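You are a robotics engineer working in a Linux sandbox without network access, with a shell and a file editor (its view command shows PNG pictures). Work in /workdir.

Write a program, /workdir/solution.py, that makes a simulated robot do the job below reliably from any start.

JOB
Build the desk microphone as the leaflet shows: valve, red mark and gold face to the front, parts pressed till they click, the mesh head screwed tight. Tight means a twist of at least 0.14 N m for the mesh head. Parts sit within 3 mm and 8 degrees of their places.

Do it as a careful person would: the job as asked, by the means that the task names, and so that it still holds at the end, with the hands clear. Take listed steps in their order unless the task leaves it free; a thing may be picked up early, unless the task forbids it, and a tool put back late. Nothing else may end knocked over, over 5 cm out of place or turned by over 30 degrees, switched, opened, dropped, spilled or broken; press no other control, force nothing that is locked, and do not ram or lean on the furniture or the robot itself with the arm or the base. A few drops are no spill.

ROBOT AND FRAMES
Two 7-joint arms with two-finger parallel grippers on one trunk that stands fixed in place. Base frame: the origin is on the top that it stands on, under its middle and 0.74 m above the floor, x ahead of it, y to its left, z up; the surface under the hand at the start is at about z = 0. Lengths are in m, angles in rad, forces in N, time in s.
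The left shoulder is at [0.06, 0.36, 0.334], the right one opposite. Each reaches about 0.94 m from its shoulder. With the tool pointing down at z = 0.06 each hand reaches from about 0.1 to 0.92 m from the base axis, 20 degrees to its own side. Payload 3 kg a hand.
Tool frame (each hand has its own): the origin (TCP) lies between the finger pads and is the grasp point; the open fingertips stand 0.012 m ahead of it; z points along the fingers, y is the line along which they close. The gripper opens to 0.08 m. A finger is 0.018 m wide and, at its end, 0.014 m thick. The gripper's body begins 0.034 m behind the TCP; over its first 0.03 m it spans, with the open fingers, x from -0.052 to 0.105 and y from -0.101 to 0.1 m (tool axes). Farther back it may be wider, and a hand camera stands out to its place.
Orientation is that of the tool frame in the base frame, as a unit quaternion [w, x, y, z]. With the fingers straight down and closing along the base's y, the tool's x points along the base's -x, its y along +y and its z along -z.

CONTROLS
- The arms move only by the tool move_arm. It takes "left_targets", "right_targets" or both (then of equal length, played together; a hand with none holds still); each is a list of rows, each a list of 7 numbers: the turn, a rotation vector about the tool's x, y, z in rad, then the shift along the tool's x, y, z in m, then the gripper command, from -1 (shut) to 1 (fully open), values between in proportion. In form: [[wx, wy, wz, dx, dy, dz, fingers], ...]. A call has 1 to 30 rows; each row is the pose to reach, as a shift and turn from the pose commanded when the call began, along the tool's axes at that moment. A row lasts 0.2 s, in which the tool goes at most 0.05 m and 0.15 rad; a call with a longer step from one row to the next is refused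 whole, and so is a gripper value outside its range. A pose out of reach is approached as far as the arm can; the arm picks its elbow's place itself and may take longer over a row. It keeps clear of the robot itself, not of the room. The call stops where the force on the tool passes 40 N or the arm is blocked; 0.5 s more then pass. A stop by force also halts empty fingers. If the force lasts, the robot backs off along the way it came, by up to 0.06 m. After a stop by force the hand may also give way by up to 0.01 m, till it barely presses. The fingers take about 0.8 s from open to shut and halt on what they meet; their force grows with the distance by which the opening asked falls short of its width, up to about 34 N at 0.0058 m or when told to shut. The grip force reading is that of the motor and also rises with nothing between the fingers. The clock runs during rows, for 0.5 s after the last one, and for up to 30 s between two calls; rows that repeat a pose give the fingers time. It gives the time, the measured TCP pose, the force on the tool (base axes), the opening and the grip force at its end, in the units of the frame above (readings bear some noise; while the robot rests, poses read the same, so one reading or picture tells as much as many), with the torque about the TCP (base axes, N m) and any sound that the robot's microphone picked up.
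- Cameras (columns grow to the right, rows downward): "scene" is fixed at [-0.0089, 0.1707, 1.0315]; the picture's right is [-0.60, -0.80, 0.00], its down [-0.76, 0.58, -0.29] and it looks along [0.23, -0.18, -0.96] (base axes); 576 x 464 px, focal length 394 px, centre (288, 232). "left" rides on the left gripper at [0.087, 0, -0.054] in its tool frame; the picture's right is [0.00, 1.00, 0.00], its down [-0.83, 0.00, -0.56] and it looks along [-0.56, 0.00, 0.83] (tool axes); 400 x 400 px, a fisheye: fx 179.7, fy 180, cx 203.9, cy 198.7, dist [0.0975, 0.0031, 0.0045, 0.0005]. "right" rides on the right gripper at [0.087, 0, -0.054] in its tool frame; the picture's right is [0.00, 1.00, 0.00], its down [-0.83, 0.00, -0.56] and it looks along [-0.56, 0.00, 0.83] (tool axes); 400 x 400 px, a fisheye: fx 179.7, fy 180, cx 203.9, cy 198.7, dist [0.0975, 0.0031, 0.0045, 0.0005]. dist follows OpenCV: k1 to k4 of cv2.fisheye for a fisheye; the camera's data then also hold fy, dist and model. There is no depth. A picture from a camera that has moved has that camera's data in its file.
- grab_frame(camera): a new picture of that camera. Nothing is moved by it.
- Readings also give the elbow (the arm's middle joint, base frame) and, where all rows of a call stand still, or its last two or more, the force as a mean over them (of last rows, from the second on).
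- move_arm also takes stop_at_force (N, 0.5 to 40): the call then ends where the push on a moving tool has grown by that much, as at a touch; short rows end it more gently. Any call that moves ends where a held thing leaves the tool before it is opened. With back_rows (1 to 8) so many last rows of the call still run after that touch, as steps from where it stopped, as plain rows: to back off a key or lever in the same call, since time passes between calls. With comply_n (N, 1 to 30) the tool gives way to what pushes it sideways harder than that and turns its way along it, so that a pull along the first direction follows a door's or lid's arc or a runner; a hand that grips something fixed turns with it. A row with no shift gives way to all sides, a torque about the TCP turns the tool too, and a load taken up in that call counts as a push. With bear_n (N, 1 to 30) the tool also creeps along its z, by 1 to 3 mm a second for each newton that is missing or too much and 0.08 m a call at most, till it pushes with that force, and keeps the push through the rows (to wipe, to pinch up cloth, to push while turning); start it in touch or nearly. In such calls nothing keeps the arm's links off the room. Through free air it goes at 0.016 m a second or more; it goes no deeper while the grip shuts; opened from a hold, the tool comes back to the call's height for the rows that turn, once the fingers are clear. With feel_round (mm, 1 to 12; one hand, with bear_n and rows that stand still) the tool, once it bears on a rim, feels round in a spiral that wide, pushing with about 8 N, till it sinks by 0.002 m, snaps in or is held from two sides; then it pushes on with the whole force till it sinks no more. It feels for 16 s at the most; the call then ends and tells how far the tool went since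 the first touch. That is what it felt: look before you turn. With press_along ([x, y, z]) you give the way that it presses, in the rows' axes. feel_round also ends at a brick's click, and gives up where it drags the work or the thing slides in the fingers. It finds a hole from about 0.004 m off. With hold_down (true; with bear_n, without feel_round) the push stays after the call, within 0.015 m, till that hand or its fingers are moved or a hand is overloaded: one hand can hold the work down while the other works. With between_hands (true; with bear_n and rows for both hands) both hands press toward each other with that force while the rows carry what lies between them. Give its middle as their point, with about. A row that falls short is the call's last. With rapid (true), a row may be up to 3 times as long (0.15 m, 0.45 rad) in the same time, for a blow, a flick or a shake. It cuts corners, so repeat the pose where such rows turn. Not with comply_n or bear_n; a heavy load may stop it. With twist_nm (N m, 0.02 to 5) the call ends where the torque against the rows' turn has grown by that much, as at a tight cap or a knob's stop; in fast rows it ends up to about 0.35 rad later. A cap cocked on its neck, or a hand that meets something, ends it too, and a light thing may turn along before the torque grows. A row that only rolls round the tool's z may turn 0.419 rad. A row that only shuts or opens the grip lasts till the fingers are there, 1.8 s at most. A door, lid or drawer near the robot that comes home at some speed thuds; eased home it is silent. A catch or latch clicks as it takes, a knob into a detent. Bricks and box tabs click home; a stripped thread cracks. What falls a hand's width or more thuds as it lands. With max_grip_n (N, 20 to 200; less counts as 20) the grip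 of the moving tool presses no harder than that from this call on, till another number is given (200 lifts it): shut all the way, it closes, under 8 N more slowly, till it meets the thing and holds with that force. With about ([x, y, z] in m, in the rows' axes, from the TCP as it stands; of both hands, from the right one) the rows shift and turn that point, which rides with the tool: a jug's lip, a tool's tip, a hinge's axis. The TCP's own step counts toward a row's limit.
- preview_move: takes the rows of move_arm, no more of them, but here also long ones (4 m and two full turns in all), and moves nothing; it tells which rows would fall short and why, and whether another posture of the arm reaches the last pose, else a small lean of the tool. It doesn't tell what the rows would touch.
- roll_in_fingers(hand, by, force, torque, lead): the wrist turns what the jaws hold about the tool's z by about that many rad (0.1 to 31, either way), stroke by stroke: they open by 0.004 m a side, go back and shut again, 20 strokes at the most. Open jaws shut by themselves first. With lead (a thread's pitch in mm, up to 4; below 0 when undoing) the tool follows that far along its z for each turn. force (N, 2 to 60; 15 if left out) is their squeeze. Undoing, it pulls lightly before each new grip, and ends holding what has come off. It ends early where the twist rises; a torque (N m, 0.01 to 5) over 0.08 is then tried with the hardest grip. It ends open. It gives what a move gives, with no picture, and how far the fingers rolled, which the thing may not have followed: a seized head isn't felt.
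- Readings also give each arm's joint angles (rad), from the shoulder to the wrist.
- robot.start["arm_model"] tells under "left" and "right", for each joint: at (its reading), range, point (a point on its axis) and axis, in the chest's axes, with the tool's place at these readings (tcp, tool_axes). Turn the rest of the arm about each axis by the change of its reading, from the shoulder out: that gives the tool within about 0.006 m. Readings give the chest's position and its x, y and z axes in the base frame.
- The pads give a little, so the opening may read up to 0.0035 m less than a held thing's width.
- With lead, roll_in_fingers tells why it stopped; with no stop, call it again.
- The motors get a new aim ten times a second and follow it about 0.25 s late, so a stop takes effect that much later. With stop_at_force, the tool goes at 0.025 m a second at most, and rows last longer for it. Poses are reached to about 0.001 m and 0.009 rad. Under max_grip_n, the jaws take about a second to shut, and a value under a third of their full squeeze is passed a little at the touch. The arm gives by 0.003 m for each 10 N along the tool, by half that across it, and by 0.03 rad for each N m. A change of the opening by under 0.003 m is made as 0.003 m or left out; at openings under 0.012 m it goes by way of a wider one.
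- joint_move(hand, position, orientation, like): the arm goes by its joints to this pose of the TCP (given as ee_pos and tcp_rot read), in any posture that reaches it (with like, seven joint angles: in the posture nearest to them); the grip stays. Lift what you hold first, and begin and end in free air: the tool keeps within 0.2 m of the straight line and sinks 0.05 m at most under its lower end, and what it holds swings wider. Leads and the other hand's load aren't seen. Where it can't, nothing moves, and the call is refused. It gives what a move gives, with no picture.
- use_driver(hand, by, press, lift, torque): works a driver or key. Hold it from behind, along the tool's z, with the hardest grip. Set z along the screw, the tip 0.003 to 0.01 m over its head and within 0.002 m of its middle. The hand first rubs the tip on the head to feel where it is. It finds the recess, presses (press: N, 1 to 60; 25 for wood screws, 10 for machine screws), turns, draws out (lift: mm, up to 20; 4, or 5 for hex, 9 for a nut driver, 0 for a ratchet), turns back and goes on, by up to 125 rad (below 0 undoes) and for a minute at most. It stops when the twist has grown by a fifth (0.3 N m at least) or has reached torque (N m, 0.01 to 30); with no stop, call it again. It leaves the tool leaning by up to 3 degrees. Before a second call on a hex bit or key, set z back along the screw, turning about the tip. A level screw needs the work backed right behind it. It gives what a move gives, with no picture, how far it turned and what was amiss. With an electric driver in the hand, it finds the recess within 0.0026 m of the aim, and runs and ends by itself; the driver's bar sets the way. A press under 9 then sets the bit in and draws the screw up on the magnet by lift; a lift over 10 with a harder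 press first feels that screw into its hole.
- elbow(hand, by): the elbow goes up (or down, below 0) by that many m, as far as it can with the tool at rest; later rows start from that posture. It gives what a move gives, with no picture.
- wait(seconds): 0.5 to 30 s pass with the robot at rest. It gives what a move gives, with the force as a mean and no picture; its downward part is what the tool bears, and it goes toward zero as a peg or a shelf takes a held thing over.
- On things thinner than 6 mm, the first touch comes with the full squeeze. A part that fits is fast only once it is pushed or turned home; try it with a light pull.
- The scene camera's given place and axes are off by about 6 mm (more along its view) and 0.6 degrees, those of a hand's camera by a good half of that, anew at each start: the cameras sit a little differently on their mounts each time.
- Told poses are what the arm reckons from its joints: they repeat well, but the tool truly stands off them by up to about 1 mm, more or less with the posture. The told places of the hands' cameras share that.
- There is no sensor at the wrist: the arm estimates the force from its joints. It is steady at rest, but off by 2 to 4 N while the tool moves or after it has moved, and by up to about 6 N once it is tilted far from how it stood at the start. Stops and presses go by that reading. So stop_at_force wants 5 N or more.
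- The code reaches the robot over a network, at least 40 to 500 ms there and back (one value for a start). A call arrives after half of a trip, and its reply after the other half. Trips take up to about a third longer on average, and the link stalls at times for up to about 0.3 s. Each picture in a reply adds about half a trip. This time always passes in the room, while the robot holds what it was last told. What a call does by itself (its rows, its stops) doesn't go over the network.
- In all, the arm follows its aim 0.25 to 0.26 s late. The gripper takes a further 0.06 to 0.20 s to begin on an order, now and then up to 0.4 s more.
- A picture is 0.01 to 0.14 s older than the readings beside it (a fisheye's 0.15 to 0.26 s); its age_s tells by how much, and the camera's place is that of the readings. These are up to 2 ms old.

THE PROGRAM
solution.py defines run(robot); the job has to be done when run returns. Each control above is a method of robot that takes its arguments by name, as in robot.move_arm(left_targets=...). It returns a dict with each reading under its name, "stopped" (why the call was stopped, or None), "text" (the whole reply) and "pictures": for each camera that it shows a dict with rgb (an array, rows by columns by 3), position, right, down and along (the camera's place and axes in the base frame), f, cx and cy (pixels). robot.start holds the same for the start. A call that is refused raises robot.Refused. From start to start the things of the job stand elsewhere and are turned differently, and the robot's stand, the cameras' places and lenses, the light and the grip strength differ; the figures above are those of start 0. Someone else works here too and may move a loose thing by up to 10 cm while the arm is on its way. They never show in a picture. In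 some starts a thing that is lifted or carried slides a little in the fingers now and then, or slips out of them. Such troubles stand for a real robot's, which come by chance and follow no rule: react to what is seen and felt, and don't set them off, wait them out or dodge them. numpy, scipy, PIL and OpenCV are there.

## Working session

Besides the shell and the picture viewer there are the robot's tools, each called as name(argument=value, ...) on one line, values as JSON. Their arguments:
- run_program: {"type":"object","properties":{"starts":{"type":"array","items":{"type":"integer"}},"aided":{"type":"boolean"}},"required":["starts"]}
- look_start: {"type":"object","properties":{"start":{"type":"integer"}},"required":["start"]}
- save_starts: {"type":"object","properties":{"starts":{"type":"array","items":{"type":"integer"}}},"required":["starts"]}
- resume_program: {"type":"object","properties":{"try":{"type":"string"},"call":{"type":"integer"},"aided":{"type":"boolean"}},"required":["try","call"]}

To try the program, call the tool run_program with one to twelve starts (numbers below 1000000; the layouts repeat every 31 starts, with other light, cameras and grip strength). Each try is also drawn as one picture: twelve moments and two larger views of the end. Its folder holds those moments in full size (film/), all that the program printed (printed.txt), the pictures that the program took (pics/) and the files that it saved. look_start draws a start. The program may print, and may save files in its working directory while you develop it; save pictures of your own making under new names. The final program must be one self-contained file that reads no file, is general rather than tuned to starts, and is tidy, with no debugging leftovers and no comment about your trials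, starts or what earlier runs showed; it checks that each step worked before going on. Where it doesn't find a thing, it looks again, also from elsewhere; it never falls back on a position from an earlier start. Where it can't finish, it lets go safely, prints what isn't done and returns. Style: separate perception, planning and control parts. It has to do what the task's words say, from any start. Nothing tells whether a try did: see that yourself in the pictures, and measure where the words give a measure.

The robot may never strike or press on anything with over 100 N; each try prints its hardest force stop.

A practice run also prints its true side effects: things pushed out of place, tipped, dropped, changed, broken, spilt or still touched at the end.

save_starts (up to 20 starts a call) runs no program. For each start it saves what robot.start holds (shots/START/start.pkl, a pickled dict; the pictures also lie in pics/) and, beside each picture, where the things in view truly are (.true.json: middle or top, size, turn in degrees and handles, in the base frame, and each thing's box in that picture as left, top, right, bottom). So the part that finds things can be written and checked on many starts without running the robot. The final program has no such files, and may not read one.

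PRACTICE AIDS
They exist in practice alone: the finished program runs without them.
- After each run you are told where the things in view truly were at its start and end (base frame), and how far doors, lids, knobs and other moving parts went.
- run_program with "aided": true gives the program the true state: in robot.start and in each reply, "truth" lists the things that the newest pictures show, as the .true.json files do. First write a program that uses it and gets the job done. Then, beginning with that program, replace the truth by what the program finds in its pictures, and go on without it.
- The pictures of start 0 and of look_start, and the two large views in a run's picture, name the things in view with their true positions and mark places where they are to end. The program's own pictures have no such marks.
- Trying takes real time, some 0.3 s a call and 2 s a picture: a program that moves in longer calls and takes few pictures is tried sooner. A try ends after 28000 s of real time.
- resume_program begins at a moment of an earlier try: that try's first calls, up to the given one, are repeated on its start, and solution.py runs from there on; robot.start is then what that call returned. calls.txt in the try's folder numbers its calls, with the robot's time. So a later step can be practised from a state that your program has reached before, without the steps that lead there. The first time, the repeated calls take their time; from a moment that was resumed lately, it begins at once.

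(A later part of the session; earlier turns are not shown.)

```bash
cd /workdir && sed -n 520,1002p src/6_job.py
```

```text
        try:
            self.grasp(arm, part, plan.hold, grip, low)
        except Trouble:
            arm.fingers(opening)
            arm.move(raised(low, plan.take.height), 0.08)
            raise
        fake_racked(arm, part)  #DEV
        arm.rise(0.02, 0.04) or arm.move(raised(low, plan.take.height), 0.1)
        self.check_grip()

    def grasp(self, arm, part, hold, grip, low):
        if arm.move(raised(low, 0.03), 0.08) or arm.move(low, 0.025, stop_at_force=10):
            arm.barred.append(low)
            self.bench.lose(part)
            raise Trouble(f"the fingers did not get down to the {part.name}")
        place = self.scout.see_between_fingers(arm, part)
        error = inverse(place @ grip) @ arm.tool
        log('at grip', error)  #DEV
        if length(error[:3, 3]) > 0.8 * MM or hold.flat and length(turn_of(error)) > 0.025:
            arm.move(place @ grip @ inverse(arm.tool) @ arm.aim, 0.02)
        held = inverse(arm.tool) @ place
        if hold.flat:
            point = np.array(hold.point) * MM
            held = pose(carried(held, point), turn_of(inverse(grip))) @ pose(-point)
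        held[1, 3] -= carried(held, np.array(hold.point) * MM)[1]
        fake_slide(arm, part)  #DEV
        arm.fingers(0, max_grip_n=200)
        log('gripped', 'gap %.1f' % (arm.gap * 1000), arm.reading('finger_force'), arm.reading('wrist_force'))  #DEV
        if not self.gap_fits(arm, hold):
            self.bench.lose(part)
            raise Trouble(f"the fingers missed the {part.name}")
        self.arm, self.hold, self.source = arm, hold, self.bench.places.pop(part)
        arm.load = arm.gripped = part.at(held)
        self.bench.held = part
        arm.look(); note('gripped', part=part.name, hand=arm.hand, mount=arm.mount, held=held); true_slide(arm, part, True)  #DEV

    @staticmethod
    def gap_fits(arm, hold):
        return max(0.4, hold.width - 5) < arm.gap / MM < hold.width + 2

    def holds_on(self):
        return self.gap_fits(self.arm, self.hold)

    def check_hold(self):
        if not self.holds_on():
            raise Trouble(f"the {self.bench.held.name} slipped out of the fingers")

    def check_grip(self):
        """Sees that the part is still held as it was gripped. Returns the view."""
        self.check_hold()
        view = self.arm.look()
        self.check_hold()
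        if not self.scout.see_load(self.arm, view, margin=0.2 + 0.06 * self.slides[self.bench.held]):
            self.slides[self.bench.held] += 1
            self.take_anew("has slid in the fingers")
        return view

    def take_anew(self, reason):
        self.badly_held = True
        raise Trouble(f"the {self.bench.held.name} {reason}")

    # ---- setting down

    def stroke_to(self, target):
        arm, part = self.arm, self.bench.held
        space = self.pilot.free_space(arm, release_opening(self.hold))
        return plan_setting(part, arm.load.pose, target, space, arm.joints)

    def put_down(self, places=()):
        """Stands the held part at one of the places, or else where it came from; a part of the rack, in its slot."""
        arm, part = self.arm, self.bench.held
        places = [self.bench.slot(part)] if part.slot else [*places, self.source, *self.free_spots()]
        strokes = map(self.stroke_to, places)
        if not (stroke := next((stroke for stroke in strokes if stroke.posture is not None), None)):
            arm.load = arm.gripped
            raise Trouble(f"there is no place to put the {part.name} down")
        self.pilot.approach(arm, stroke)
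        self.check_hold()
        stood, view = stroke.low @ arm.load.pose, arm.look()
        self.scout.see_load(arm, view, margin=0.12 if self.badly_held else 0.2)
        self.scout.check_things(view.behind([part.at(arm.tool @ arm.load.pose)]))
        low = stood @ inverse(arm.load.pose)
        if not part.slot:
            self.touch_down(low)
        elif not self.lower(part, low):
            self.probe(part, low)
        self.bench.places[part] = stood
        if self.badly_held:
            self.bench.fell.add(part.itself)
        self.let_go(stroke.height)

    def free_spots(self):
        return [standing(*spot, yaw_of(self.source)) for spot in parking_spots(self.bench.obstacles(), 5)]

    def touch_down(self, low):
        """Lowers the held part until the bench bears it, however far it may have slid."""
        arm = self.arm
        stopped = arm.move(raised(low, 0.028), 0.025, stop_at_force=6)
        if stopped in (None, FELL_SHORT):
            stopped = arm.rise(low[2, 3] - 0.01 - arm.aim[2, 3], 0.01, stop_at_force=6)
        log('down %.1f' % (self.height_over(low) * 1000))  #DEV
        if self.height_over(low) > (0.005 if stopped == FELL_SHORT else 0.035):
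            arm.barred.append(low)
            arm.rise(0.02)
            self.take_anew("does not get down to the bench")

    def give_up(self):
        """Gets rid of a part that is still held: back to its place if that can be done, else onto the bench."""
        with suppress(Trouble):
            if self.arm and self.holds_on():
                persist(self.put_down, tries=2)
        if self.arm and self.holds_on():
            with suppress(Trouble):
                self.pilot.approach(self.arm, cheapest(map(self.stroke_to, self.free_spots())))
            self.arm.rise(-self.arm.tool[2, 3], 0.02, stop_at_force=6)
        if self.arm:
            self.let_go(0.08)

    def set_in(self, part):
        arm, rig = self.arm, self.arm.rig
        stroke = self.stroke_to(self.bench.seat(part))
        if stroke.posture is None:
            self.take_anew("has to be taken another way")
        self.pilot.approach(arm, stroke)
        due = self.bench.latches + part.clicks
        try:
            home = self.line_up(part, stroke.low)
            if part is HEAD:
                self.cap(raised(home, self.HEAD_DROP))
            else:
                if not self.lower(part, home):
                    home = self.gauge(part, home) if part.slot else home
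                    self.probe(part, home)
                if part is PLATE and rig.latched < due:
                    self.turn_to_front(stroke.height + 0.01)
                self.fasten(part, home, due)
        except Trouble:
            arm.rise(stroke.low[2, 3] + stroke.height - arm.aim[2, 3], 0.03, stop_at_force=25)
            raise
        self.bench.fitted[part] = inverse(self.bench.places[FOOT]) @ self.bench.seat(part)
        self.bench.latches = max(due, rig.latched)
        self.let_go(stroke.height + 0.01)
        if rig.latched < due and part is not HEAD or not self.scout.see_fitted(arm, part):
            raise Defect(f"the {part.name} did not stay in its place")

    def line_up(self, part, home):
        """Brings the held part just over its seat. Returns the tool pose at which it is home."""
        arm = self.arm
        for height in (0.004, 0.003):
            yaw = yaw_of(home @ arm.load.pose)
            seat = self.scout.see_seat(arm, part, self.check_grip())
            home = (seat if part.keyed else standing(*seat[:2, 3], yaw, seat[2, 3])) @ inverse(arm.load.pose)
            if arm.settle(raised(home, part.entry * MM + height), 0.025, stop_at_force=10):
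                log('early %.1f' % (self.height_over(home) * 1000), arm.reading('wrist_force'))  #DEV
                if self.height_over(home) > (part.entry + 6) * MM and not part.slot:
                    self.take_anew("touches too early")
        log('before', inverse(raised(home, part.entry * MM + height)) @ arm.tool)  #DEV
        return home

    def height_over(self, home):
        return self.arm.tool[2, 3] - home[2, 3]

    def lower(self, part, home):
        """Lowers the held part until something bears it. Returns whether it is then in its place."""
        arm, snug = self.arm, part.snug * MM
        for _ in range(6):
            stopped = None
            for level, speed in ((0.008, 0.015), (-0.005, 0.008)):
                if not stopped and arm.aim[2, 3] > home[2, 3] + level:
                    stopped = arm.rise(home[2, 3] + level - arm.aim[2, 3], speed, stop_at_force=6)
            touch = self.height_over(home)
            log('touch %.1f' % (touch * 1000), arm.reading('wrist_force'), (arm.tool - home)[:2, 3] * 1000)  #DEV
            if stopped == FELL_SHORT:
                arm.barred.append(home)
                raise Trouble(stopped)
            if touch > snug:
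                arm.push(7)
                arm.push(4)
                log('borne %.1f' % (self.height_over(home) * 1000), arm.reading('wrist_force'), (arm.tool - home)[:2, 3] * 1000)  #DEV
                arm.ease()
            if not snug < self.height_over(home) < touch - 1.5 * MM:
                break
        return self.height_over(home) <= snug or arm.rig.latched > self.bench.latches

    def gauge(self, part, home):
        """Feels beside the hole how far a part has slid, which the camera misses edge on. Returns its true home."""
        arm = self.arm
        top = raised(home, part.entry * MM + min(self.height_over(home) + 3 * MM, HOVER))
        for above in (top, top @ pose((0, 3.5 * MM, 0))):
            arm.move(above, 0.025)
        arm.move(raised(arm.aim, home[2, 3] + (part.entry - 1) * MM - top[2, 3]), 0.008, stop_at_force=6)
        slide = self.height_over(home) - part.entry * MM
        log('gauge %.1f' % (slide * 1000), arm.reading('wrist_force'))  #DEV
        if slide < 2.5 * MM:
            return home
        arm.load = arm.gripped = part.at(inverse(raised(home, slide)) @ home @ arm.load.pose)
        return raised(home, slide)

    def probe(self, part, home):
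        """Gets the held part down into its place, trying ever farther aside while it meets a rim."""
        axes = np.column_stack([unit(np.cross(home[:3, 1], UP)), home[:3, 1]])
        for offset in probe_offsets(part):
            self.arm.rise(0.005, 0.02)
            self.arm.settle(raised(pose(axes @ offset) @ home, self.height_over(home)), 0.01)
            self.check_hold()
            if self.lower(part, home):
                return
        self.badly_held = not part.slot
        raise Trouble(f"the {part.name} does not go in")

    def turn_to_front(self, height):
        """Lets the plate rest on the sleeve for a look from above, since it may have turned in the fingers unseen."""
        arm = self.arm
        arm.ease()
        resting, place = arm.tool, arm.tool @ arm.load.pose
        arm.fingers(release_opening(self.hold), rows=3)
        arm.rise(height)
        astray = self.scout.see_turn(arm, place)
        log('astray %.1f' % math.degrees(astray), truth_of(arm.rig, 'head plate', 'microphone foot'))  #DEV
        arm.settle(resting, 0.025, stop_at_force=10)
        arm.fingers(0)
        log('regripped', inverse(resting) @ arm.tool, 'gap %.1f' % (arm.gap * 1000), arm.reading('wrist_force'))  #DEV
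        self.check_hold()
        if abs(astray) > 0.3:
            self.take_anew("has turned in the fingers")
        if abs(astray) > 0.035:
            arm.move(place @ standing(0, 0, -astray) @ inverse(place) @ arm.aim, 0.01)
            log('turned', inverse(resting) @ arm.tool, arm.reading('wrist_force'))  #DEV

    def press(self, part, home, due):
        """Presses ever harder until the latch clicks; a part that has none is pressed down firmly."""
        arm, floor = self.arm, min(self.height_over(home) - 3 * MM, -2.5 * MM)
        P = []  #DEV
        for step in (8, *[3] * 24):
            arm.push(step)
            P.append('%.1f:%.0f,%.0f,%.0f' % (self.height_over(home) * 1000, *arm.force))  #DEV
            pressed = arm.rig.latched >= due and (part.clicks or arm.force[2] >= self.FIRM)
            if pressed or arm.force[2] >= self.HARDEST or self.height_over(home) < floor:
                break
        log('press', *P)  #DEV
        arm.ease()

    def fasten(self, part, home, due):
        """Presses a part home and opens the fingers. Unless all latches then hold, it is gripped anew as it sits."""
        arm = self.arm
        for _ in range(3):
            self.press(part, home, due)
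            arm.fingers(release_opening(self.hold), rows=3)
            if arm.rig.latched >= due:
                return
            arm.rise(max(1.5 * MM - self.height_over(home), 0), 0.02)
            arm.fingers(0)
        self.badly_held = not part.slot
        raise Trouble(f"the {part.name} does not click")

    def cap(self, above_thread):
        """Lowers the head over the capsule without leaning on anything: a sideways push unlatches the plate."""
        for _ in range(3):
            if not self.arm.move(above_thread, 0.012, stop_at_force=6):
                return
            log('cap stop %.1f' % (self.height_over(above_thread) * 1000), self.arm.reading('wrist_force'))  #DEV
            if self.height_over(above_thread) < 2 * MM:
                return
        self.take_anew("does not go over the capsule")

    def let_go(self, rise):
        arm, opening = self.arm, release_opening(self.hold)
        if arm.opening != opening:
            arm.fingers(opening)
        arm.load = self.arm = self.hold = self.bench.held = None
        self.badly_held = False
        if rise:
            arm.rise(rise)


class HeadDriver:
    """Screws the head down, stroke by stroke.

    The plate under the head unlatches at a sideways push of a few newtons. So the fingers first feel for the
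    head's axis, close in two stages and only when they stand on it, and the robot listens after every step.
    """

    GRIP_HEIGHT = 34.5 * MM
    WIDE, NARROW = 0.07, 0.0575       # openings for coming down, and between grips
    GRIP_FORCE = 11                   # the fingers slip before the foot turns (N)
    GIVE = 0.15 * MM                  # of finger and microphone, for each newton that the grip's motor feels
    STEP = 0.16                       # rad
    FREE_RUN, LONGEST_RUN = 18.2, 30  # the head turns freely for at least and at most so long (rad)
    TIGHT = 0.15                      # N m; the reading is noisy, so the head has to bear that in three strokes
    MARK_ASTRAY = math.radians(12)    # what is allowed, and what the picture may be off

    def __init__(self, scout):
        self.scout, self.pilot, self.bench = scout, scout.pilot, scout.bench
        self.turned = 0.0
        self.arm = self.span = None
        self.origin = None            # the tool on the head's axis, turned as it is for a grip
        self.width = None             # the opening at which both fingers just touch

    def tighten(self):
        self.scout.locate_missing()
        seat = self.bench.seat(HEAD)
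        sweep = cheapest(plan_sweep(self.pilot.free_space(arm, self.WIDE), carried(seat, UP * self.GRIP_HEIGHT),
                                    yaw_of(seat)) for arm in self.pilot.arms.values())
        if sweep.hand is None:
            raise Trouble("neither hand can turn the mesh head")
        log('sweep', sweep.hand, sweep.stroke.posture.round(1), sweep.span, inverse(seat) @ sweep.stroke.low)  #DEV
        self.arm = arm = self.pilot.arms[sweep.hand]
        arm.fingers(self.WIDE)
        self.pilot.approach(arm, sweep.stroke)
        self.scout.check_things(arm.look(), FOOT)
        self.origin, self.span = sweep.stroke.low.copy(), sweep.span
        self.origin[:2, 3] = self.bench.seat(HEAD)[:2, 3]
        try:
            if stopped := arm.move(self.origin, 0.025, stop_at_force=8):
                raise Trouble(f"the fingers did not get round the mesh head: {brief(stopped)}")
            self.feel_axis()
            self.screw()
            self.check_mark()
        finally:
            arm.fingers(self.WIDE)
            arm.rise(sweep.stroke.height)

    @property
    def popped(self):
        return self.arm.rig.latched < self.bench.latches

    @property
    def off_axis(self):
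        """Where the tool stands from the head's axis, along and across its fingers as they are turned for a grip."""
        return (inverse(self.origin) @ self.arm.tool)[:2, 3]

    def tool_at(self, angle, along=0.0, down=0.0):
        return self.origin @ pose(turn=(0, 0, angle)) @ pose((along, 0, down))

    def spin(self, angle, **offsets):
        """Turns the tool about the head's axis by the last joint alone."""
        turn = angle - turn_of(inverse(self.origin) @ self.arm.tool)[2]
        stopped = self.arm.swing(spun(self.arm.hand, self.arm.joints, turn), self.tool_at(angle, **offsets))
        if stopped and "left the tool" not in stopped:
            raise Trouble(f"the hand does not turn: {brief(stopped)}")

    def touch(self, angle, side):
        """Moves the open hand sideways till a finger meets the head. Returns how far off the axis that was."""
        arm, start = self.arm, self.tool_at(angle)
        for shift in np.arange(0.7, 7, 0.35) * MM:
            arm.move(start @ pose((0, side * shift, 0)), 0.01)
            if (push := arm.reading("finger_force")) > 0.55:
                reached = (inverse(start) @ arm.tool)[1, 3]
                note('touch', shift=shift, reached=reached, push=push)  #DEV
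                arm.move(start, 0.01)
                return reached - side * push * self.GIVE
        raise Trouble("the fingers do not feel the mesh head")

    def feel_axis(self):
        """Finds the head's axis and width by touching it from four sides."""
        directions, middles, plays = [], [], []
        self.arm.fingers(self.NARROW + 4 * MM)
        self.arm.fingers(self.NARROW)
        for angle in (self.span, 0):
            self.spin(angle)
            ends = [self.touch(angle, side) for side in (1, -1)]
            directions.append(self.tool_at(angle)[:2, 1])
            middles.append(np.mean(ends))
            plays.append(ends[0] - ends[1])
        log('axis', np.linalg.solve(directions, middles) * 1000, 'plays', np.array(plays) * 1000, [n['push'] for n in _REC['notes'] if n['kind'] == 'touch'][-4:])  #DEV
        if abs(plays[0] - plays[1]) > 1.5 * MM or not 1.5 * MM < np.mean(plays) < 7 * MM:
            raise Trouble("the fingers' touches on the mesh head do not agree")
        self.origin[:2, 3] += np.linalg.solve(directions, middles)
        self.width = self.NARROW - np.mean(plays) - 0.6 * MM
        self.relatch()

    def line_up(self):
        """Turns the open hand back for a grip, and shakes its joints loose till it stands midway round the head."""
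        self.spin(0)
        for tolerance in np.linspace(0.35, 0.7, 12) * MM:
            if abs(error := self.off_axis[1]) < tolerance:
                return
            note('nudge', error=error)  #DEV
            aim = self.arm.aim @ pose((0, -0.3 * error, 0))
            self.arm.play([aim @ pose(turn=(0, 0, turn)) for turn in (0.06, 0.12, 0.06, 0)])
        raise Trouble("the hand does not settle on the mesh head's axis")

    def grip(self):
        self.line_up()
        self.arm.fingers(self.width + 1.1 * MM, rows=3)
        self.arm.fingers(self.width - self.GRIP_FORCE / GRIP_STIFFNESS - 0.1 * MM, rows=2)
        excess = self.arm.reading("finger_force") - self.GRIP_FORCE
        self.width += 0.3 * np.clip(excess, -4, 4) / GRIP_STIFFNESS

    def relatch(self):
        """A plate that has come unlatched takes again when it is set straight and let go."""
        for _ in range(3):
            if self.popped:
                self.grip()
                self.spin(0, down=2 * MM)
                self.arm.fingers(self.NARROW, rows=8)
        if self.popped:
            raise Defect("the head plate came unlatched")

    def screw(self):
        """Runs the head down in long strokes, then feels for the tight spot in short ones."""
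        twists = [0.0]
        while sum(twist >= self.TIGHT for twist in twists) < 3:
            if self.turned > self.LONGEST_RUN:
                raise Defect("the mesh head does not get tight")
            angle = 0.1 if twists[-1] >= 0.09 else np.clip(self.FREE_RUN - self.turned, 0.2, self.span)
            twists.append(self.stroke(angle))
        print(f"The mesh head is tight: it bore {sorted(twists)[-2]:.2f} N m.")

    def stroke(self, angle):
        """Grips, turns and lets go. Returns the twist that the head bore at the end."""
        arm = self.arm
        self.grip()
        along = self.off_axis[0]
        p0 = self.off_axis * 1000; track = [np.zeros(2)]  #DEV
        reached, step = 0.0, angle / math.ceil(angle / self.STEP - 0.01)
        while reached < angle - step / 2 and not self.popped:
            reached += step
            self.spin(reached, along=along, down=0.6 * MM + reached * HEAD_LEAD)
            track.append((inverse(self.tool_at(reached, along)) @ arm.tool)[:2, 3] * 1000)  #DEV
        if (popped := self.popped) and reached:
            reached -= step / 2
            self.spin(reached, along=along, down=2 * MM)
        self.turned += reached
        borne = arm.reading("moment")[2]
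        f1 = arm.reading("finger_force")  #DEV
        arm.fingers(self.NARROW, rows=3)
        note('stroke', angle=angle, turned=self.turned, F=f1, twist=borne - arm.reading("moment")[2], p0=p0, track=np.abs(track).max(), truth=truth_of(arm.rig, 'mesh head', 'head plate', 'microphone foot'))  #DEV
        if popped:
            self.relatch()
            self.feel_axis()
            return 0.0
        return borne - arm.reading("moment")[2]

    def check_mark(self):
        """Sees that the plate has not turned along with the head."""
        self.spin(0)
        view = self.arm.look().behind(self.bench.bodies(PLATE))
        place = self.bench.place(PLATE)
        turned = best_turn([view], PLATE, place)
        S = [n for n in _REC['notes'] if n['kind'] == 'stroke']; log('strokes', len(S), 'nudges', sum(n['kind'] == 'nudge' for n in _REC['notes']), 'max off %.1f' % max(n['track'] for n in S), ' '.join('%.1f:%.0fN:%.0f' % (n['turned'], n['F'], n['twist'] * 100) for n in S[-8:]), S[-1]['truth'])  #DEV
        log('mark', inverse(place) @ turned)  #DEV
        note('mark', hand=self.arm.hand, mount=self.arm.mount, place=place)  #DEV
        if apart(turned, place)[1] > self.MARK_ASTRAY:
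            raise Defect("the red mark has turned away from the front")


def persist(step, *arguments, tries=8):
    """Tries a step until it goes without trouble."""
    for tries_left in reversed(range(tries)):
        try:
            return step(*arguments)
        except Trouble as trouble:
            log('TROUBLE', trouble)  #DEV
            if not tries_left:
                raise
            print(f"Trying again: {trouble}.")


def run(robot):
    rig = Rig(robot)
    pilot = Pilot(rig, Bench())
    scout = Scout(pilot)
    fitter = Fitter(scout)
    steps = [("find the parts", scout.survey)]
    for part in STEPS:
        steps.append((f"fit the {part.name}", partial(fitter.install, part)))
        if part is HEAD:
            steps.append(("screw the mesh head tight", HeadDriver(scout).tighten))
    restore_state(rig, pilot.bench, steps)  #DEV
    try:
        while steps:
            log('-----', steps[0][0]); note_state(rig, pilot.bench, steps[0][0])  #DEV
            persist(steps[0][1])
            steps.pop(0)
        print("The microphone is built.")
    except (Trouble, Defect) as reason:
        log('GAVE UP', reason)  #DEV
        print(f"Stopped: {reason}. Not done: {', '.join(name for name, _ in steps)}.")
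    fitter.give_up()
    for arm in rig.arms.values():
        with suppress(Trouble):
            persist(pilot.rest, arm, tries=3)
```

```bash
cd /workdir && cat src/4_planning.py
```

```text
# ======================================================================================
# Planning
# ======================================================================================

# The right arm as (offset, rise, twist) for each joint; the left arm is its mirror image.
LINKS = ((0, 0.333, 0), (0, 0, -90), (0, 0.316, 90), (0.0825, 0, 90),
         (-0.0825, 0.384, -90), (0, 0, 90), (0.088, 0, 90))
JOINT_SIGNS = np.array([1, 1, 1, -1, 1, -1, 1])
JOINT_ZEROS = np.array([0, 0, 0, 0, 0, math.pi, math.pi / 4])
JOINT_RANGES = np.array([(-2.862, 2.862), (-1.728, 1.728), (-2.862, 2.862), (0.105, 3.037),
                         (-2.862, 2.862), (-0.576, 3.124), (-3.648, 2.077)])
JOINT_RESERVE = 0.1
ARM_BASE = pose((0.06, -0.36, 0.001))
FLANGE_TO_TOOL = pose((0, 0, 0.207), (0, 0, 0.75 * math.pi))
MIRROR = np.diag([1.0, -1.0, 1.0, 1.0])
TOOL = 8  # index of the tool among an arm's frames

# Balls (x, y, z, radius) that fill each link, in its frame.
LINK_BALLS = (
    ((0, 0, 50, 72), (-80, 0, 40, 70), (0, 0, 100, 62)),
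    ((0, -70, 0, 60), (0, -30, 0, 60), (0, -20, -60, 60), (0, 0, -120, 58), (0, 0, -170, 56)),
    ((0, 0, 30, 60), (0, 0, 70, 60), (0, -60, 20, 60), (0, -120, 0, 58), (0, -170, 0, 56)),
    ((0, 0, -60, 55), (0, 0, -100, 57), (40, 20, -30, 55), (82, 60, 0, 52), (82, 20, 0, 55)),
    ((0, 0, 20, 55), (0, 0, 60, 52), (-40, 30, 20, 55), (-82, 95, 0, 57), (-82, 60, 0, 55)),
    ((0, 40, 0, 50), (0, 80, 0, 50), (0, 0, -220, 57), (0, 40, -180, 45), (0, 70, -140, 35),
     (0, 85, -100, 33), (0, 90, -60, 35)),
    ((0, 0, 10, 50), (45, 0, 0, 45), (88, 35, 0, 47), (88, -10, 0, 47)),
    ((0, 0, 75, 46), (30, 30, 80, 25), (50, 50, 85, 20)),
)
GRIPPER_BALLS = (
    [(x, y, -46, 12) for x in (-9, 9) for y in range(-90, 91, 18)]
    + [(0, y, -76, 25) for y in (-77, -55, 55, 77)] + [(0, y, -80, 30) for y in (-26, 0, 26)]
    + [(x, y, -92, 16) for x in (-7, 7) for y in (-88, -66, 66, 88)]
    + [(-41, y, z, 12) for y in (-11, 11) for z in (-50, -68)]
    + [(88, 0, -58, 20), (62, 0, -72, 8), (44, 0, -79, 8)]
)

REST_POSTURE = np.array([0.6, -0.35, -0.6, 1.55, 0.0, 1.7, 0.0])  # high above the bench
EASY_POSTURE = np.array([0.9, 0.0, 0.0, 2.3, 0.0, 0.8, 0.0])
POSTURE_WEIGHTS = np.array([0.5, 0.5, 0.7, 0.1, 0.7, 0.2, 0.15])
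AMPLE = 0.02  # more slack than this is no better
FAR = 0.04


def other_hand(hand):
    return HANDS[1 - HANDS.index(hand)]


def link_pose(index, angle):
    offset, rise, twist = LINKS[index]
    ct, st = math.cos(math.radians(twist)), math.sin(math.radians(twist))
    c, s, one = np.cos(angle), np.sin(angle), np.ones_like(angle)
    rows = ((c, -s, 0 * one, offset * one), (s * ct, c * ct, -st * one, -rise * st * one),
            (s * st, c * st, ct * one, rise * ct * one), (0 * one, 0 * one, 0 * one, one))
    return np.stack([np.stack(row, -1) for row in rows], -2)


def arm_frames(hand, joints):
    """Poses of the base, the seven links and the tool, for one posture or many."""
    angles = np.asarray(joints) * JOINT_SIGNS + JOINT_ZEROS
    frames = [np.broadcast_to(ARM_BASE, angles.shape[:-1] + (4, 4))]
    for index in range(7):
        frames.append(frames[-1] @ link_pose(index, angles[..., index]))
    frames = np.stack(frames + [frames[-1] @ FLANGE_TO_TOOL], -3)
    if hand == "left":
        frames = MIRROR @ frames
        frames[..., TOOL, :, :] = frames[..., TOOL, :, :] @ MIRROR
    return frames


def postures(hand, tool, step=0.12):
    """Postures that reach a tool pose, on four branches for each angle of the last joint.

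    The order is the same for every pose; rows that are out of reach hold NaN.
    """
    tool = MIRROR @ tool @ MIRROR if hand == "left" else tool
    low, high = JOINT_RANGES[:, 0] + JOINT_RESERVE, JOINT_RANGES[:, 1] - JOINT_RESERVE
    q7 = np.arange(low[6] + 0.01, high[6], step) + JOINT_ZEROS[6]
    wrist = tool @ inverse(FLANGE_TO_TOOL) @ inverse(link_pose(6, q7))
    shoulder = ARM_BASE[:3, 3] + UP * LINKS[0][1]
    span = np.einsum("nji,nj->ni", wrist[:, :3, :3], shoulder - wrist[:, :3, 3])
    bend, upper, fore = LINKS[3][0], LINKS[2][1], LINKS[4][1]
    first, second = math.hypot(upper, bend), math.hypot(fore, bend)
    found = []
    with np.errstate(invalid="ignore"):
        q4 = (-math.atan2(bend, upper) - math.atan2(bend, fore)
              - np.arccos((length(span) ** 2 - first ** 2 - second ** 2) / (2 * first * second)))
        across = bend - bend * np.cos(q4) - upper * np.sin(q4)
        along = bend * np.sin(q4) - upper * np.cos(q4) - fore
        roll = np.arcsin(span[:, 2] / across)
        for q5 in (roll, math.pi - roll):
            q6 = np.arctan2(along, across * np.cos(q5)) - np.arctan2(span[:, 1], span[:, 0])
            lower = link_pose(3, q4) @ link_pose(4, q5) @ link_pose(5, q6)
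            turn = wrist[:, :3, :3] @ lower[:, :3, :3].transpose(0, 2, 1)
            for sign in (1, -1):
                q1 = np.arctan2(sign * turn[:, 1, 2], sign * turn[:, 0, 2])
                q3 = np.arctan2(sign * turn[:, 2, 1], -sign * turn[:, 2, 0])
                found.append(np.stack([q1, sign * np.arccos(turn[:, 2, 2]), q3, q4, q5, q6, q7], 1))
    middle = JOINT_RANGES.mean(1)
    joints = middle + wrapped((np.vstack(found) - JOINT_ZEROS) * JOINT_SIGNS - middle)
    joints[~((joints > low) & (joints < high)).all(1)] = np.nan
    return joints


def tool_balls(gap):
    """Balls (in metres) that fill the gripper, opened by gap."""
    side = gap / 2 / MM
    fingers = [(x, sign * (side + out), z, radius) for sign in (1, -1) for x, out, z, radius in
               ((-2, 7, 5, 7), (2, 7, 5, 7), (0, 8, -7, 9), (0, 14, -20, 11), (0, 14, -31, 12))]
    return np.array(GRIPPER_BALLS + fingers) * MM


def filling_balls(body):
    """Balls that fill a body's solids roughly, in the axes that its pose is given in."""
    balls = []
    for solid in body.solids:
        half = solid.extent
        radius = max(min(half), 3 * MM)
        steps = [np.linspace(-1, 1, math.ceil(max(h - radius, 0) / radius * 1.5) + 1) * max(h - radius, 0)
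                 for h in half]
        centres = np.stack(np.meshgrid(*steps), -1).reshape(-1, 3)
        centres = centres[solid.distance(carried(solid.pose, centres)) < -0.8 * min(min(half), radius)]
        balls.append(np.column_stack([carried(body.pose @ solid.pose, centres), np.full(len(centres), radius)]))
    return np.vstack(balls)


ARM_BALLS = np.array([ball for balls in LINK_BALLS for ball in balls]) * MM
BALL_LINKS = np.array([link for link, balls in enumerate(LINK_BALLS) for _ in balls])


def arm_centres(frames):
    local = np.column_stack([ARM_BALLS[:, :3], np.ones(len(ARM_BALLS))])
    return np.einsum("...kij,kj->...ki", frames[..., BALL_LINKS, :3, :], local)


def gap_between(centres, radii, other_centres, other_radii):
    """The least distance between two sets of balls, for each posture."""
    other_centres = np.broadcast_to(other_centres, centres.shape[:-2] + other_centres.shape[-2:])
    square = ((centres ** 2).sum(-1)[..., None] + (other_centres ** 2).sum(-1)[..., None, :]
              - 2 * centres @ np.swapaxes(other_centres, -1, -2))
    return (np.sqrt(np.maximum(square, 0)) - radii[:, None] - other_radii).min((-1, -2))


class Space:
    """What one arm has to keep clear of. Slack is the distance left beyond the safety margins."""

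    def __init__(self, hand, obstacles, other_joints, gap, load=None, barred=()):
        self.hand, self.obstacles = hand, obstacles
        self.barred = barred  # tool poses that the robot would not go to
        self.bounds = np.array([body.bounds() for body in obstacles])
        self.tool = tool_balls(gap)
        self.load = np.zeros((0, 4)) if load is None else filling_balls(load)
        frames = arm_frames(other_hand(hand), other_joints)
        other_tool = tool_balls(0.08)[::3]
        self.other_centres = np.vstack([arm_centres(frames), carried(frames[TOOL], other_tool[:, :3])])
        self.other_radii = np.concatenate([ARM_BALLS[:, 3], other_tool[:, 3] + 0.01])

    def distance(self, centres, radii):
        """The balls' least distance from the obstacles, for each posture; far ones are left out."""
        least = np.full(centres.shape[:-2], FAR)
        low, high = (centres - radii[:, None]).min((0, 1)), (centres + radii[:, None]).max((0, 1))
        near = length(np.maximum(np.maximum(self.bounds[:, 0] - high, low - self.bounds[:, 1]), 0)) < FAR
        for index in np.flatnonzero(near):
            least = np.minimum(least, (self.obstacles[index].distance(centres) - radii).min(-1))
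        return least

    def tool_slack(self, tools):
        """Slack of the gripper and its load alone, for tool poses."""
        balls = np.vstack([self.tool, self.load])
        centres = np.einsum("nij,kj->nki", tools[:, :3, :3], balls[:, :3]) + tools[:, None, :3, 3]
        radii, body, own = balls[:, 3], slice(len(GRIPPER_BALLS)), slice(len(self.tool))
        return np.min([self.distance(centres, radii) - 0.003,
                       (centres[:, body, 2] - radii[body]).min(-1) - 0.004,
                       20 * (centres[:, own, 2] - radii[own]).min(-1),
                       (MAST.distance(centres) - radii).min(-1) - 0.004,
                       (MAST_BRACKET.distance(centres) - radii).min(-1) + 0.001,
                       (ARM_GUARDS.distance(centres[:, own]) - radii[own]).min(-1) - 0.002], 0)

    def bars(self, tool):
        return any(np.less(apart(tool, barred), (0.03, 0.12)).all() for barred in self.barred)

    def arm_slack(self, joints):
        """Slack of the links against the room, and of the whole arm against the robot."""
        frames = arm_frames(self.hand, joints)
        centres, radii = arm_centres(frames), ARM_BALLS[:, 3]
        tools, balls = frames[:, TOOL], np.vstack([self.tool, self.load])
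        gripper = np.einsum("nij,kj->nki", tools[:, :3, :3], balls[:, :3]) + tools[:, None, :3, 3]
        moving, outer, inner, fore = BALL_LINKS >= 3, BALL_LINKS >= 5, BALL_LINKS <= 2, BALL_LINKS == 5
        return np.min([
            self.distance(centres[:, moving], radii[moving]) - 0.015,
            (centres[:, moving, 2] - radii[moving]).min(-1) - 0.02,
            (MAST.distance(centres[:, moving]) - radii[moving]).min(-1) - 0.008,
            (MAST_BRACKET.distance(centres[:, moving]) - radii[moving]).min(-1) - 0.004,
            (ARM_GUARDS.distance(centres[:, outer]) - radii[outer]).min(-1) - 0.002,
            gap_between(centres[:, moving], radii[moving], self.other_centres, self.other_radii) - 0.012,
            gap_between(gripper, balls[:, 3], self.other_centres, self.other_radii) - 0.012,
            gap_between(centres[:, outer], radii[outer], centres[:, inner], radii[inner]) - 0.012,
            gap_between(gripper, balls[:, 3], centres[:, inner], radii[inner]) - 0.012,
            gap_between(gripper, balls[:, 3], centres[:, fore], radii[fore]) - 0.002], 0)

    def slack(self, joints):
        joints = np.atleast_2d(joints)
        tools = arm_frames(self.hand, joints)[:, TOOL]
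        slack = np.minimum(self.arm_slack(joints), self.tool_slack(tools))
        balls = np.vstack([self.tool, self.load])
        lowest = (tools[:, 2, :3] @ balls[:, :3].T + tools[:, 2, 3:] - balls[:, 3]).min(-1)
        return np.minimum(slack, lowest - 0.01)

    def stroke(self, tools, near=None):
        """The best posture to begin a straight move through tool poses: (cost, slack, posture)."""
        joints = np.stack([postures(self.hand, tool) for tool in tools])
        smooth = np.abs(np.diff(joints, axis=0)).max((0, 2), initial=0) < 0.5
        joints = joints[:, smooth & ~np.isnan(joints).any((0, 2))]
        if not joints.shape[1]:
            return math.inf, -math.inf, None
        slack = self.arm_slack(joints.reshape(-1, 7)).reshape(joints.shape[:2]).min(0)
        reserve = np.minimum(joints - JOINT_RANGES[:, 0], JOINT_RANGES[:, 1] - joints).min((0, 2))
        cost = (slack_cost(slack) + 0.25 * np.abs(joints[0] - EASY_POSTURE) @ POSTURE_WEIGHTS
                + 2 * np.maximum(0.35 - reserve, 0))
        if near is not None:
            cost += 0.1 * np.abs(joints[0] - near).sum(1)
        best = cost.argmin()
        return cost[best], slack[best], joints[0, best]

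    def passable(self, start, goal, least):
        count = max(2, math.ceil(np.abs(goal - start).max() / 0.03))
        line = start + np.linspace(0, 1, count + 1)[:, None] * (goal - start)
        from_ends = np.minimum(np.abs(line - start).max(1), np.abs(line - goal).max(1))
        return bool((self.slack(line) >= least + np.minimum(0.04 * from_ends, 0.008)).all())

    def route(self, start, goal):
        """Postures that lead from start to goal by straight joint moves, or None."""
        if self.slack(start)[0] < -0.006:
            return self.route_from_above(start, goal)
        least = min(0.0, *self.slack([start, goal])) - 0.001
        if self.passable(start, goal, least):
            return [goal]
        random = np.random.default_rng(0)
        trees = [[(start, None)], [(goal, None)]]
        low, high = JOINT_RANGES[:, 0] + JOINT_RESERVE, JOINT_RANGES[:, 1] - JOINT_RESERVE
        for attempt in range(400):
            grown, facing = trees[attempt % 2], trees[1 - attempt % 2]
            if attempt < 16:
                root = grown[0][0]
                aim = self.nearest(raised(arm_frames(self.hand, root)[TOOL], 0.04 * (1 + attempt // 2)), root)
            else:
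                aim = grown[random.integers(len(grown))][0] + random.normal(0, random.uniform(0.1, 0.6), 7)
            if aim is None or self.slack(aim := np.clip(aim, low, high))[0] < 0.005:
                continue
            parent = min(grown, key=lambda node: length(node[0] - aim))
            if not self.passable(parent[0], aim, least):
                continue
            grown.append((aim, parent))
            for partner in sorted(facing, key=lambda node: length(node[0] - aim))[:2]:
                if self.passable(aim, partner[0], least):
                    ends = (grown[-1], partner) if attempt % 2 == 0 else (partner, grown[-1])
                    return self.shortened(lineage(ends[0])[::-1] + lineage(ends[1]), least)[1:]
        return None

    def route_from_above(self, start, goal):
        """A route that first rises straight out of what may stand around the tool."""
        tool, rise = arm_frames(self.hand, start)[TOOL], [start]
        for height in np.arange(0.02, 0.25, 0.02):
            if (posture := self.nearest(raised(tool, height), rise[-1])) is None:
                break
            rise.append(posture)
            if self.slack(posture)[0] >= 0:
                onward = self.route(posture, goal)
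                return onward and rise[1:] + onward
        return None

    def nearest(self, tool, joints):
        """The posture nearest to joints that reaches a tool pose, or None."""
        options = postures(self.hand, tool, 0.04)
        options = options[~np.isnan(options).any(1)]
        return options[length(options - joints).argmin()] if len(options) else None

    def shortened(self, path, least):
        short = [0]
        while short[-1] < len(path) - 1:
            here = short[-1]
            short.append(next((k for k in range(len(path) - 1, here + 1, -1)
                               if self.passable(path[here], path[k], least)), here + 1))
        return [path[k] for k in short]


def lineage(node):
    return [node[0]] + (lineage(node[1]) if node[1] else [])


def slack_cost(slack):
    return 2 * (np.maximum(AMPLE - slack, 0) / AMPLE) ** 2 + 3 * np.maximum(1 - slack / MM, 0)


def direct_legs(hand, start, goal):
    """Splits a straight joint move into legs on which the tool stays near its own straight line."""
    share = np.linspace(0, 1, 13)[:, None]
    track = arm_frames(hand, start + share * (goal - start))[:, TOOL, :3, 3]
    bow = length(track - track[0] - share * (track[-1] - track[0])).max()
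    sag = min(track[0, 2], track[-1, 2]) - track[:, 2].min()
    if bow < 0.12 and sag < 0.03:
        return [goal]
    middle = (start + goal) / 2
    return direct_legs(hand, start, middle) + direct_legs(hand, middle, goal)


def tool_pose(position, yaw, pitch=0.0):
    """Fingers down, the camera trailing the heading yaw; pitch swings the fingers toward that heading."""
    return pose(position, (0, 0, yaw)) @ pose(turn=(0, math.pi - pitch, 0))


def look_pose(target, distance, heading, tilt, ahead):
    """The tool pose from which the camera sees a target. Angles are in degrees.

    The line of sight has that heading and that tilt from straight down; it lies ahead of the fingers' direction.
    """
    heading, tilt, ahead = np.radians([heading, tilt, ahead])
    tool = tool_pose((0, 0, 0), heading, tilt - ahead)
    sight = tool_pose((0, 0, 0), heading, tilt)[:3, 2]
    return pose(target - distance * sight - carried(tool, CAMERA[:3, 3])) @ tool


PITCHES = np.radians([0, 10, -10, 20, -20, 25, 30, -30, -40, 40, -50, -55])
LOOK_HEIGHT = 0.105     # at this height the fingers pass over every loose part
HOVER = 0.025           # how far a carried part stays above what takes it
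PARKING_SPOTS = [np.array([x, y]) for x in np.arange(0.18, 0.41, 0.02) for y in np.arange(-0.22, 0.25, 0.02)]


@dataclass
class Stroke:
    """A straight way down: from a posture at some height to the tool pose low."""
    low: np.ndarray
    height: float
    posture: np.ndarray = None
    cost: float = math.inf
    slack: float = -math.inf


def pick_opening(hold):
    return min(0.08, (hold.width + 16) * MM)


def release_opening(hold):
    return min(0.08, (hold.width + 10) * MM)


def grip_pose(hold, heading, pitch):
    """The tool in the part's frame. A leaning finger is drawn back, so that its tip stays where it was."""
    dip = max(12 * math.cos(pitch) + 9 * abs(math.sin(pitch)) - 12, 0)
    back = pose(np.array([-6 * math.sin(pitch) - hold.setback, 0, dip]) * MM)
    return pose(np.array(hold.point) * MM, (0, 0, math.radians(heading))) @ back @ tool_pose((0, 0, 0), 0, pitch)


def best_stroke(space, low, height, near=None, least=-0.003):
    tools = np.array([raised(low, height * share) for share in (1, 0.66, 0.33, 0)])
    tool_slack = space.tool_slack(tools).min()
    if tool_slack < least or space.bars(low):
        return Stroke(low, height)
    cost, arm_slack, posture = space.stroke(tools[[0, 3]] if height < 0.1 else tools, near)
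    if arm_slack < least:
        return Stroke(low, height)
    return Stroke(low, height, posture, cost + float(slack_cost(tool_slack)), min(tool_slack, arm_slack))


def cheapest(options):
    return min(options, key=lambda option: option.cost)


@dataclass
class Transfer:
    """How a hand takes a part and where it sets it down."""
    hand: str = None
    hold: Hold = None
    take: Stroke = None
    target: np.ndarray = None
    cost: float = math.inf


def plan_transfer(part, hold, source, targets, spaces):
    """The best way to take a part at source and set it at one of the targets, given two spaces for each hand."""
    best = Transfer()
    for pitch, (source_space, target_space) in itertools.product(PITCHES, spaces):
        shallow = pitch > 0 and not hold.flat  # the camera then tells distances badly
        if (lean_cost := (9 if shallow else 3) * pitch ** 2) >= best.cost:
            continue
        grips = [grip_pose(hold, heading, pitch) for heading in hold.headings]
        rise = max(0.05, LOOK_HEIGHT - (source @ grips[0])[2, 3])
        takes = [best_stroke(source_space, source @ grip, rise) for grip in grips]
        for target in targets:
            if cheapest(takes).cost + lean_cost >= best.cost:
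                break
            sets = [best_stroke(target_space, target @ grip, part.entry * MM + HOVER) for grip in grips]
            for take, set_down in zip(takes, sets) if part.keyed else itertools.product(takes, sets):
                if (cost := take.cost + set_down.cost + lean_cost) < best.cost:
                    cost += 0.08 * np.abs(take.posture - set_down.posture).sum()
                    best = cheapest([best, Transfer(source_space.hand, hold, take, target, cost)])
    return best


def righted(thing, spots, share):
    """Poses in which a fallen part stands on a spot, a quarter turn nearer to upright.

    The turn stops short by a share of the angle at which the part would tip back.
    """
    low, high = thing.at(np.eye(4)).bounds()
    short = share * math.atan2(high[2] - low[2], high[0] - low[0])
    turned = pose(turn=(0, short - math.pi / 2, 0)) @ pose(-UP * high[2] / 2)
    tipped = raised(turned, -thing.at(turned).bounds()[0][2])
    return [standing(*spot, yaw) @ tipped for spot in spots for yaw in np.radians(np.arange(0, 360, 30))]


def plan_setting(part, held, target, space, near):
    """The best way down to target for a part that sits in the tool's frame at held."""
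    yaws = [0] if part.keyed else np.radians(ANY_SIDE)
    return cheapest(best_stroke(space, target @ standing(0, 0, yaw) @ inverse(held), part.entry * MM + HOVER,
                                near, least=-0.005) for yaw in yaws)


def probe_offsets(part):
    """Where to try a part that meets a rim: along the camera's heading, where it is least sure, and across."""
    step = 0.8 if part is BOARD else 1.1
    offsets = [(along * step, across * 1.3) for across, count in ((0, 4.2), (1, 2.5), (-1, 2.5), (2, 0), (-2, 0))
               for along in range(-int(count / step), int(count / step) + 1)]
    return np.array(sorted(offsets, key=lambda offset: math.hypot(offset[0] / 2, offset[1]))) * MM


def parking_spots(obstacles, count):
    """The places on the bench that have the most room around them."""
    points = np.column_stack([PARKING_SPOTS, np.full(len(PARKING_SPOTS), 0.01)])
    room = np.min([body.distance(points) for body in [*obstacles, MAST, ARM_GUARDS]], 0)
    spots = []
    for index in np.argsort(-room):
        if room[index] > 0.05 and all(length(points[index, :2] - spot) > 0.05 for spot in spots):
            spots.append(points[index, :2])
    return spots[:count]


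@dataclass
class Sweep:
    """A way down with the tool upright, and how far the last joint may turn the tool on from there."""
    hand: str = None
    stroke: Stroke = None
    span: float = 0.0
    cost: float = math.inf


def spun(hand, joints, angle):
    """The posture with the tool turned about its z by the last joint alone."""
    return joints + np.eye(7)[6] * (angle if hand == "right" else -angle)


def plan_sweep(space, point, front):
    """The best posture for turning something at a point, with the camera near the heading front."""
    angles, best = np.arange(17) * 0.1, Sweep()
    low, high = JOINT_RANGES[6] + (JOINT_RESERVE, -JOINT_RESERVE)
    for turn in np.radians(np.arange(-180, 180, 15)):
        stroke = best_stroke(space, tool_pose(point, front + turn), 0.045)
        if stroke.posture is None:
            continue
        joints = np.array([spun(space.hand, space.nearest(stroke.low, stroke.posture), angle) for angle in angles])
        free = (low < joints[:, 6]) & (joints[:, 6] < high) & (space.slack(joints) > -0.001)
        span = 0.1 * (np.argmin([*free, False]) - 1)
        if span >= 0.9:
            best = cheapest([best, Sweep(space.hand, stroke, span, stroke.cost + 0.5 * abs(turn) - 2 * span)])
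    return best
```

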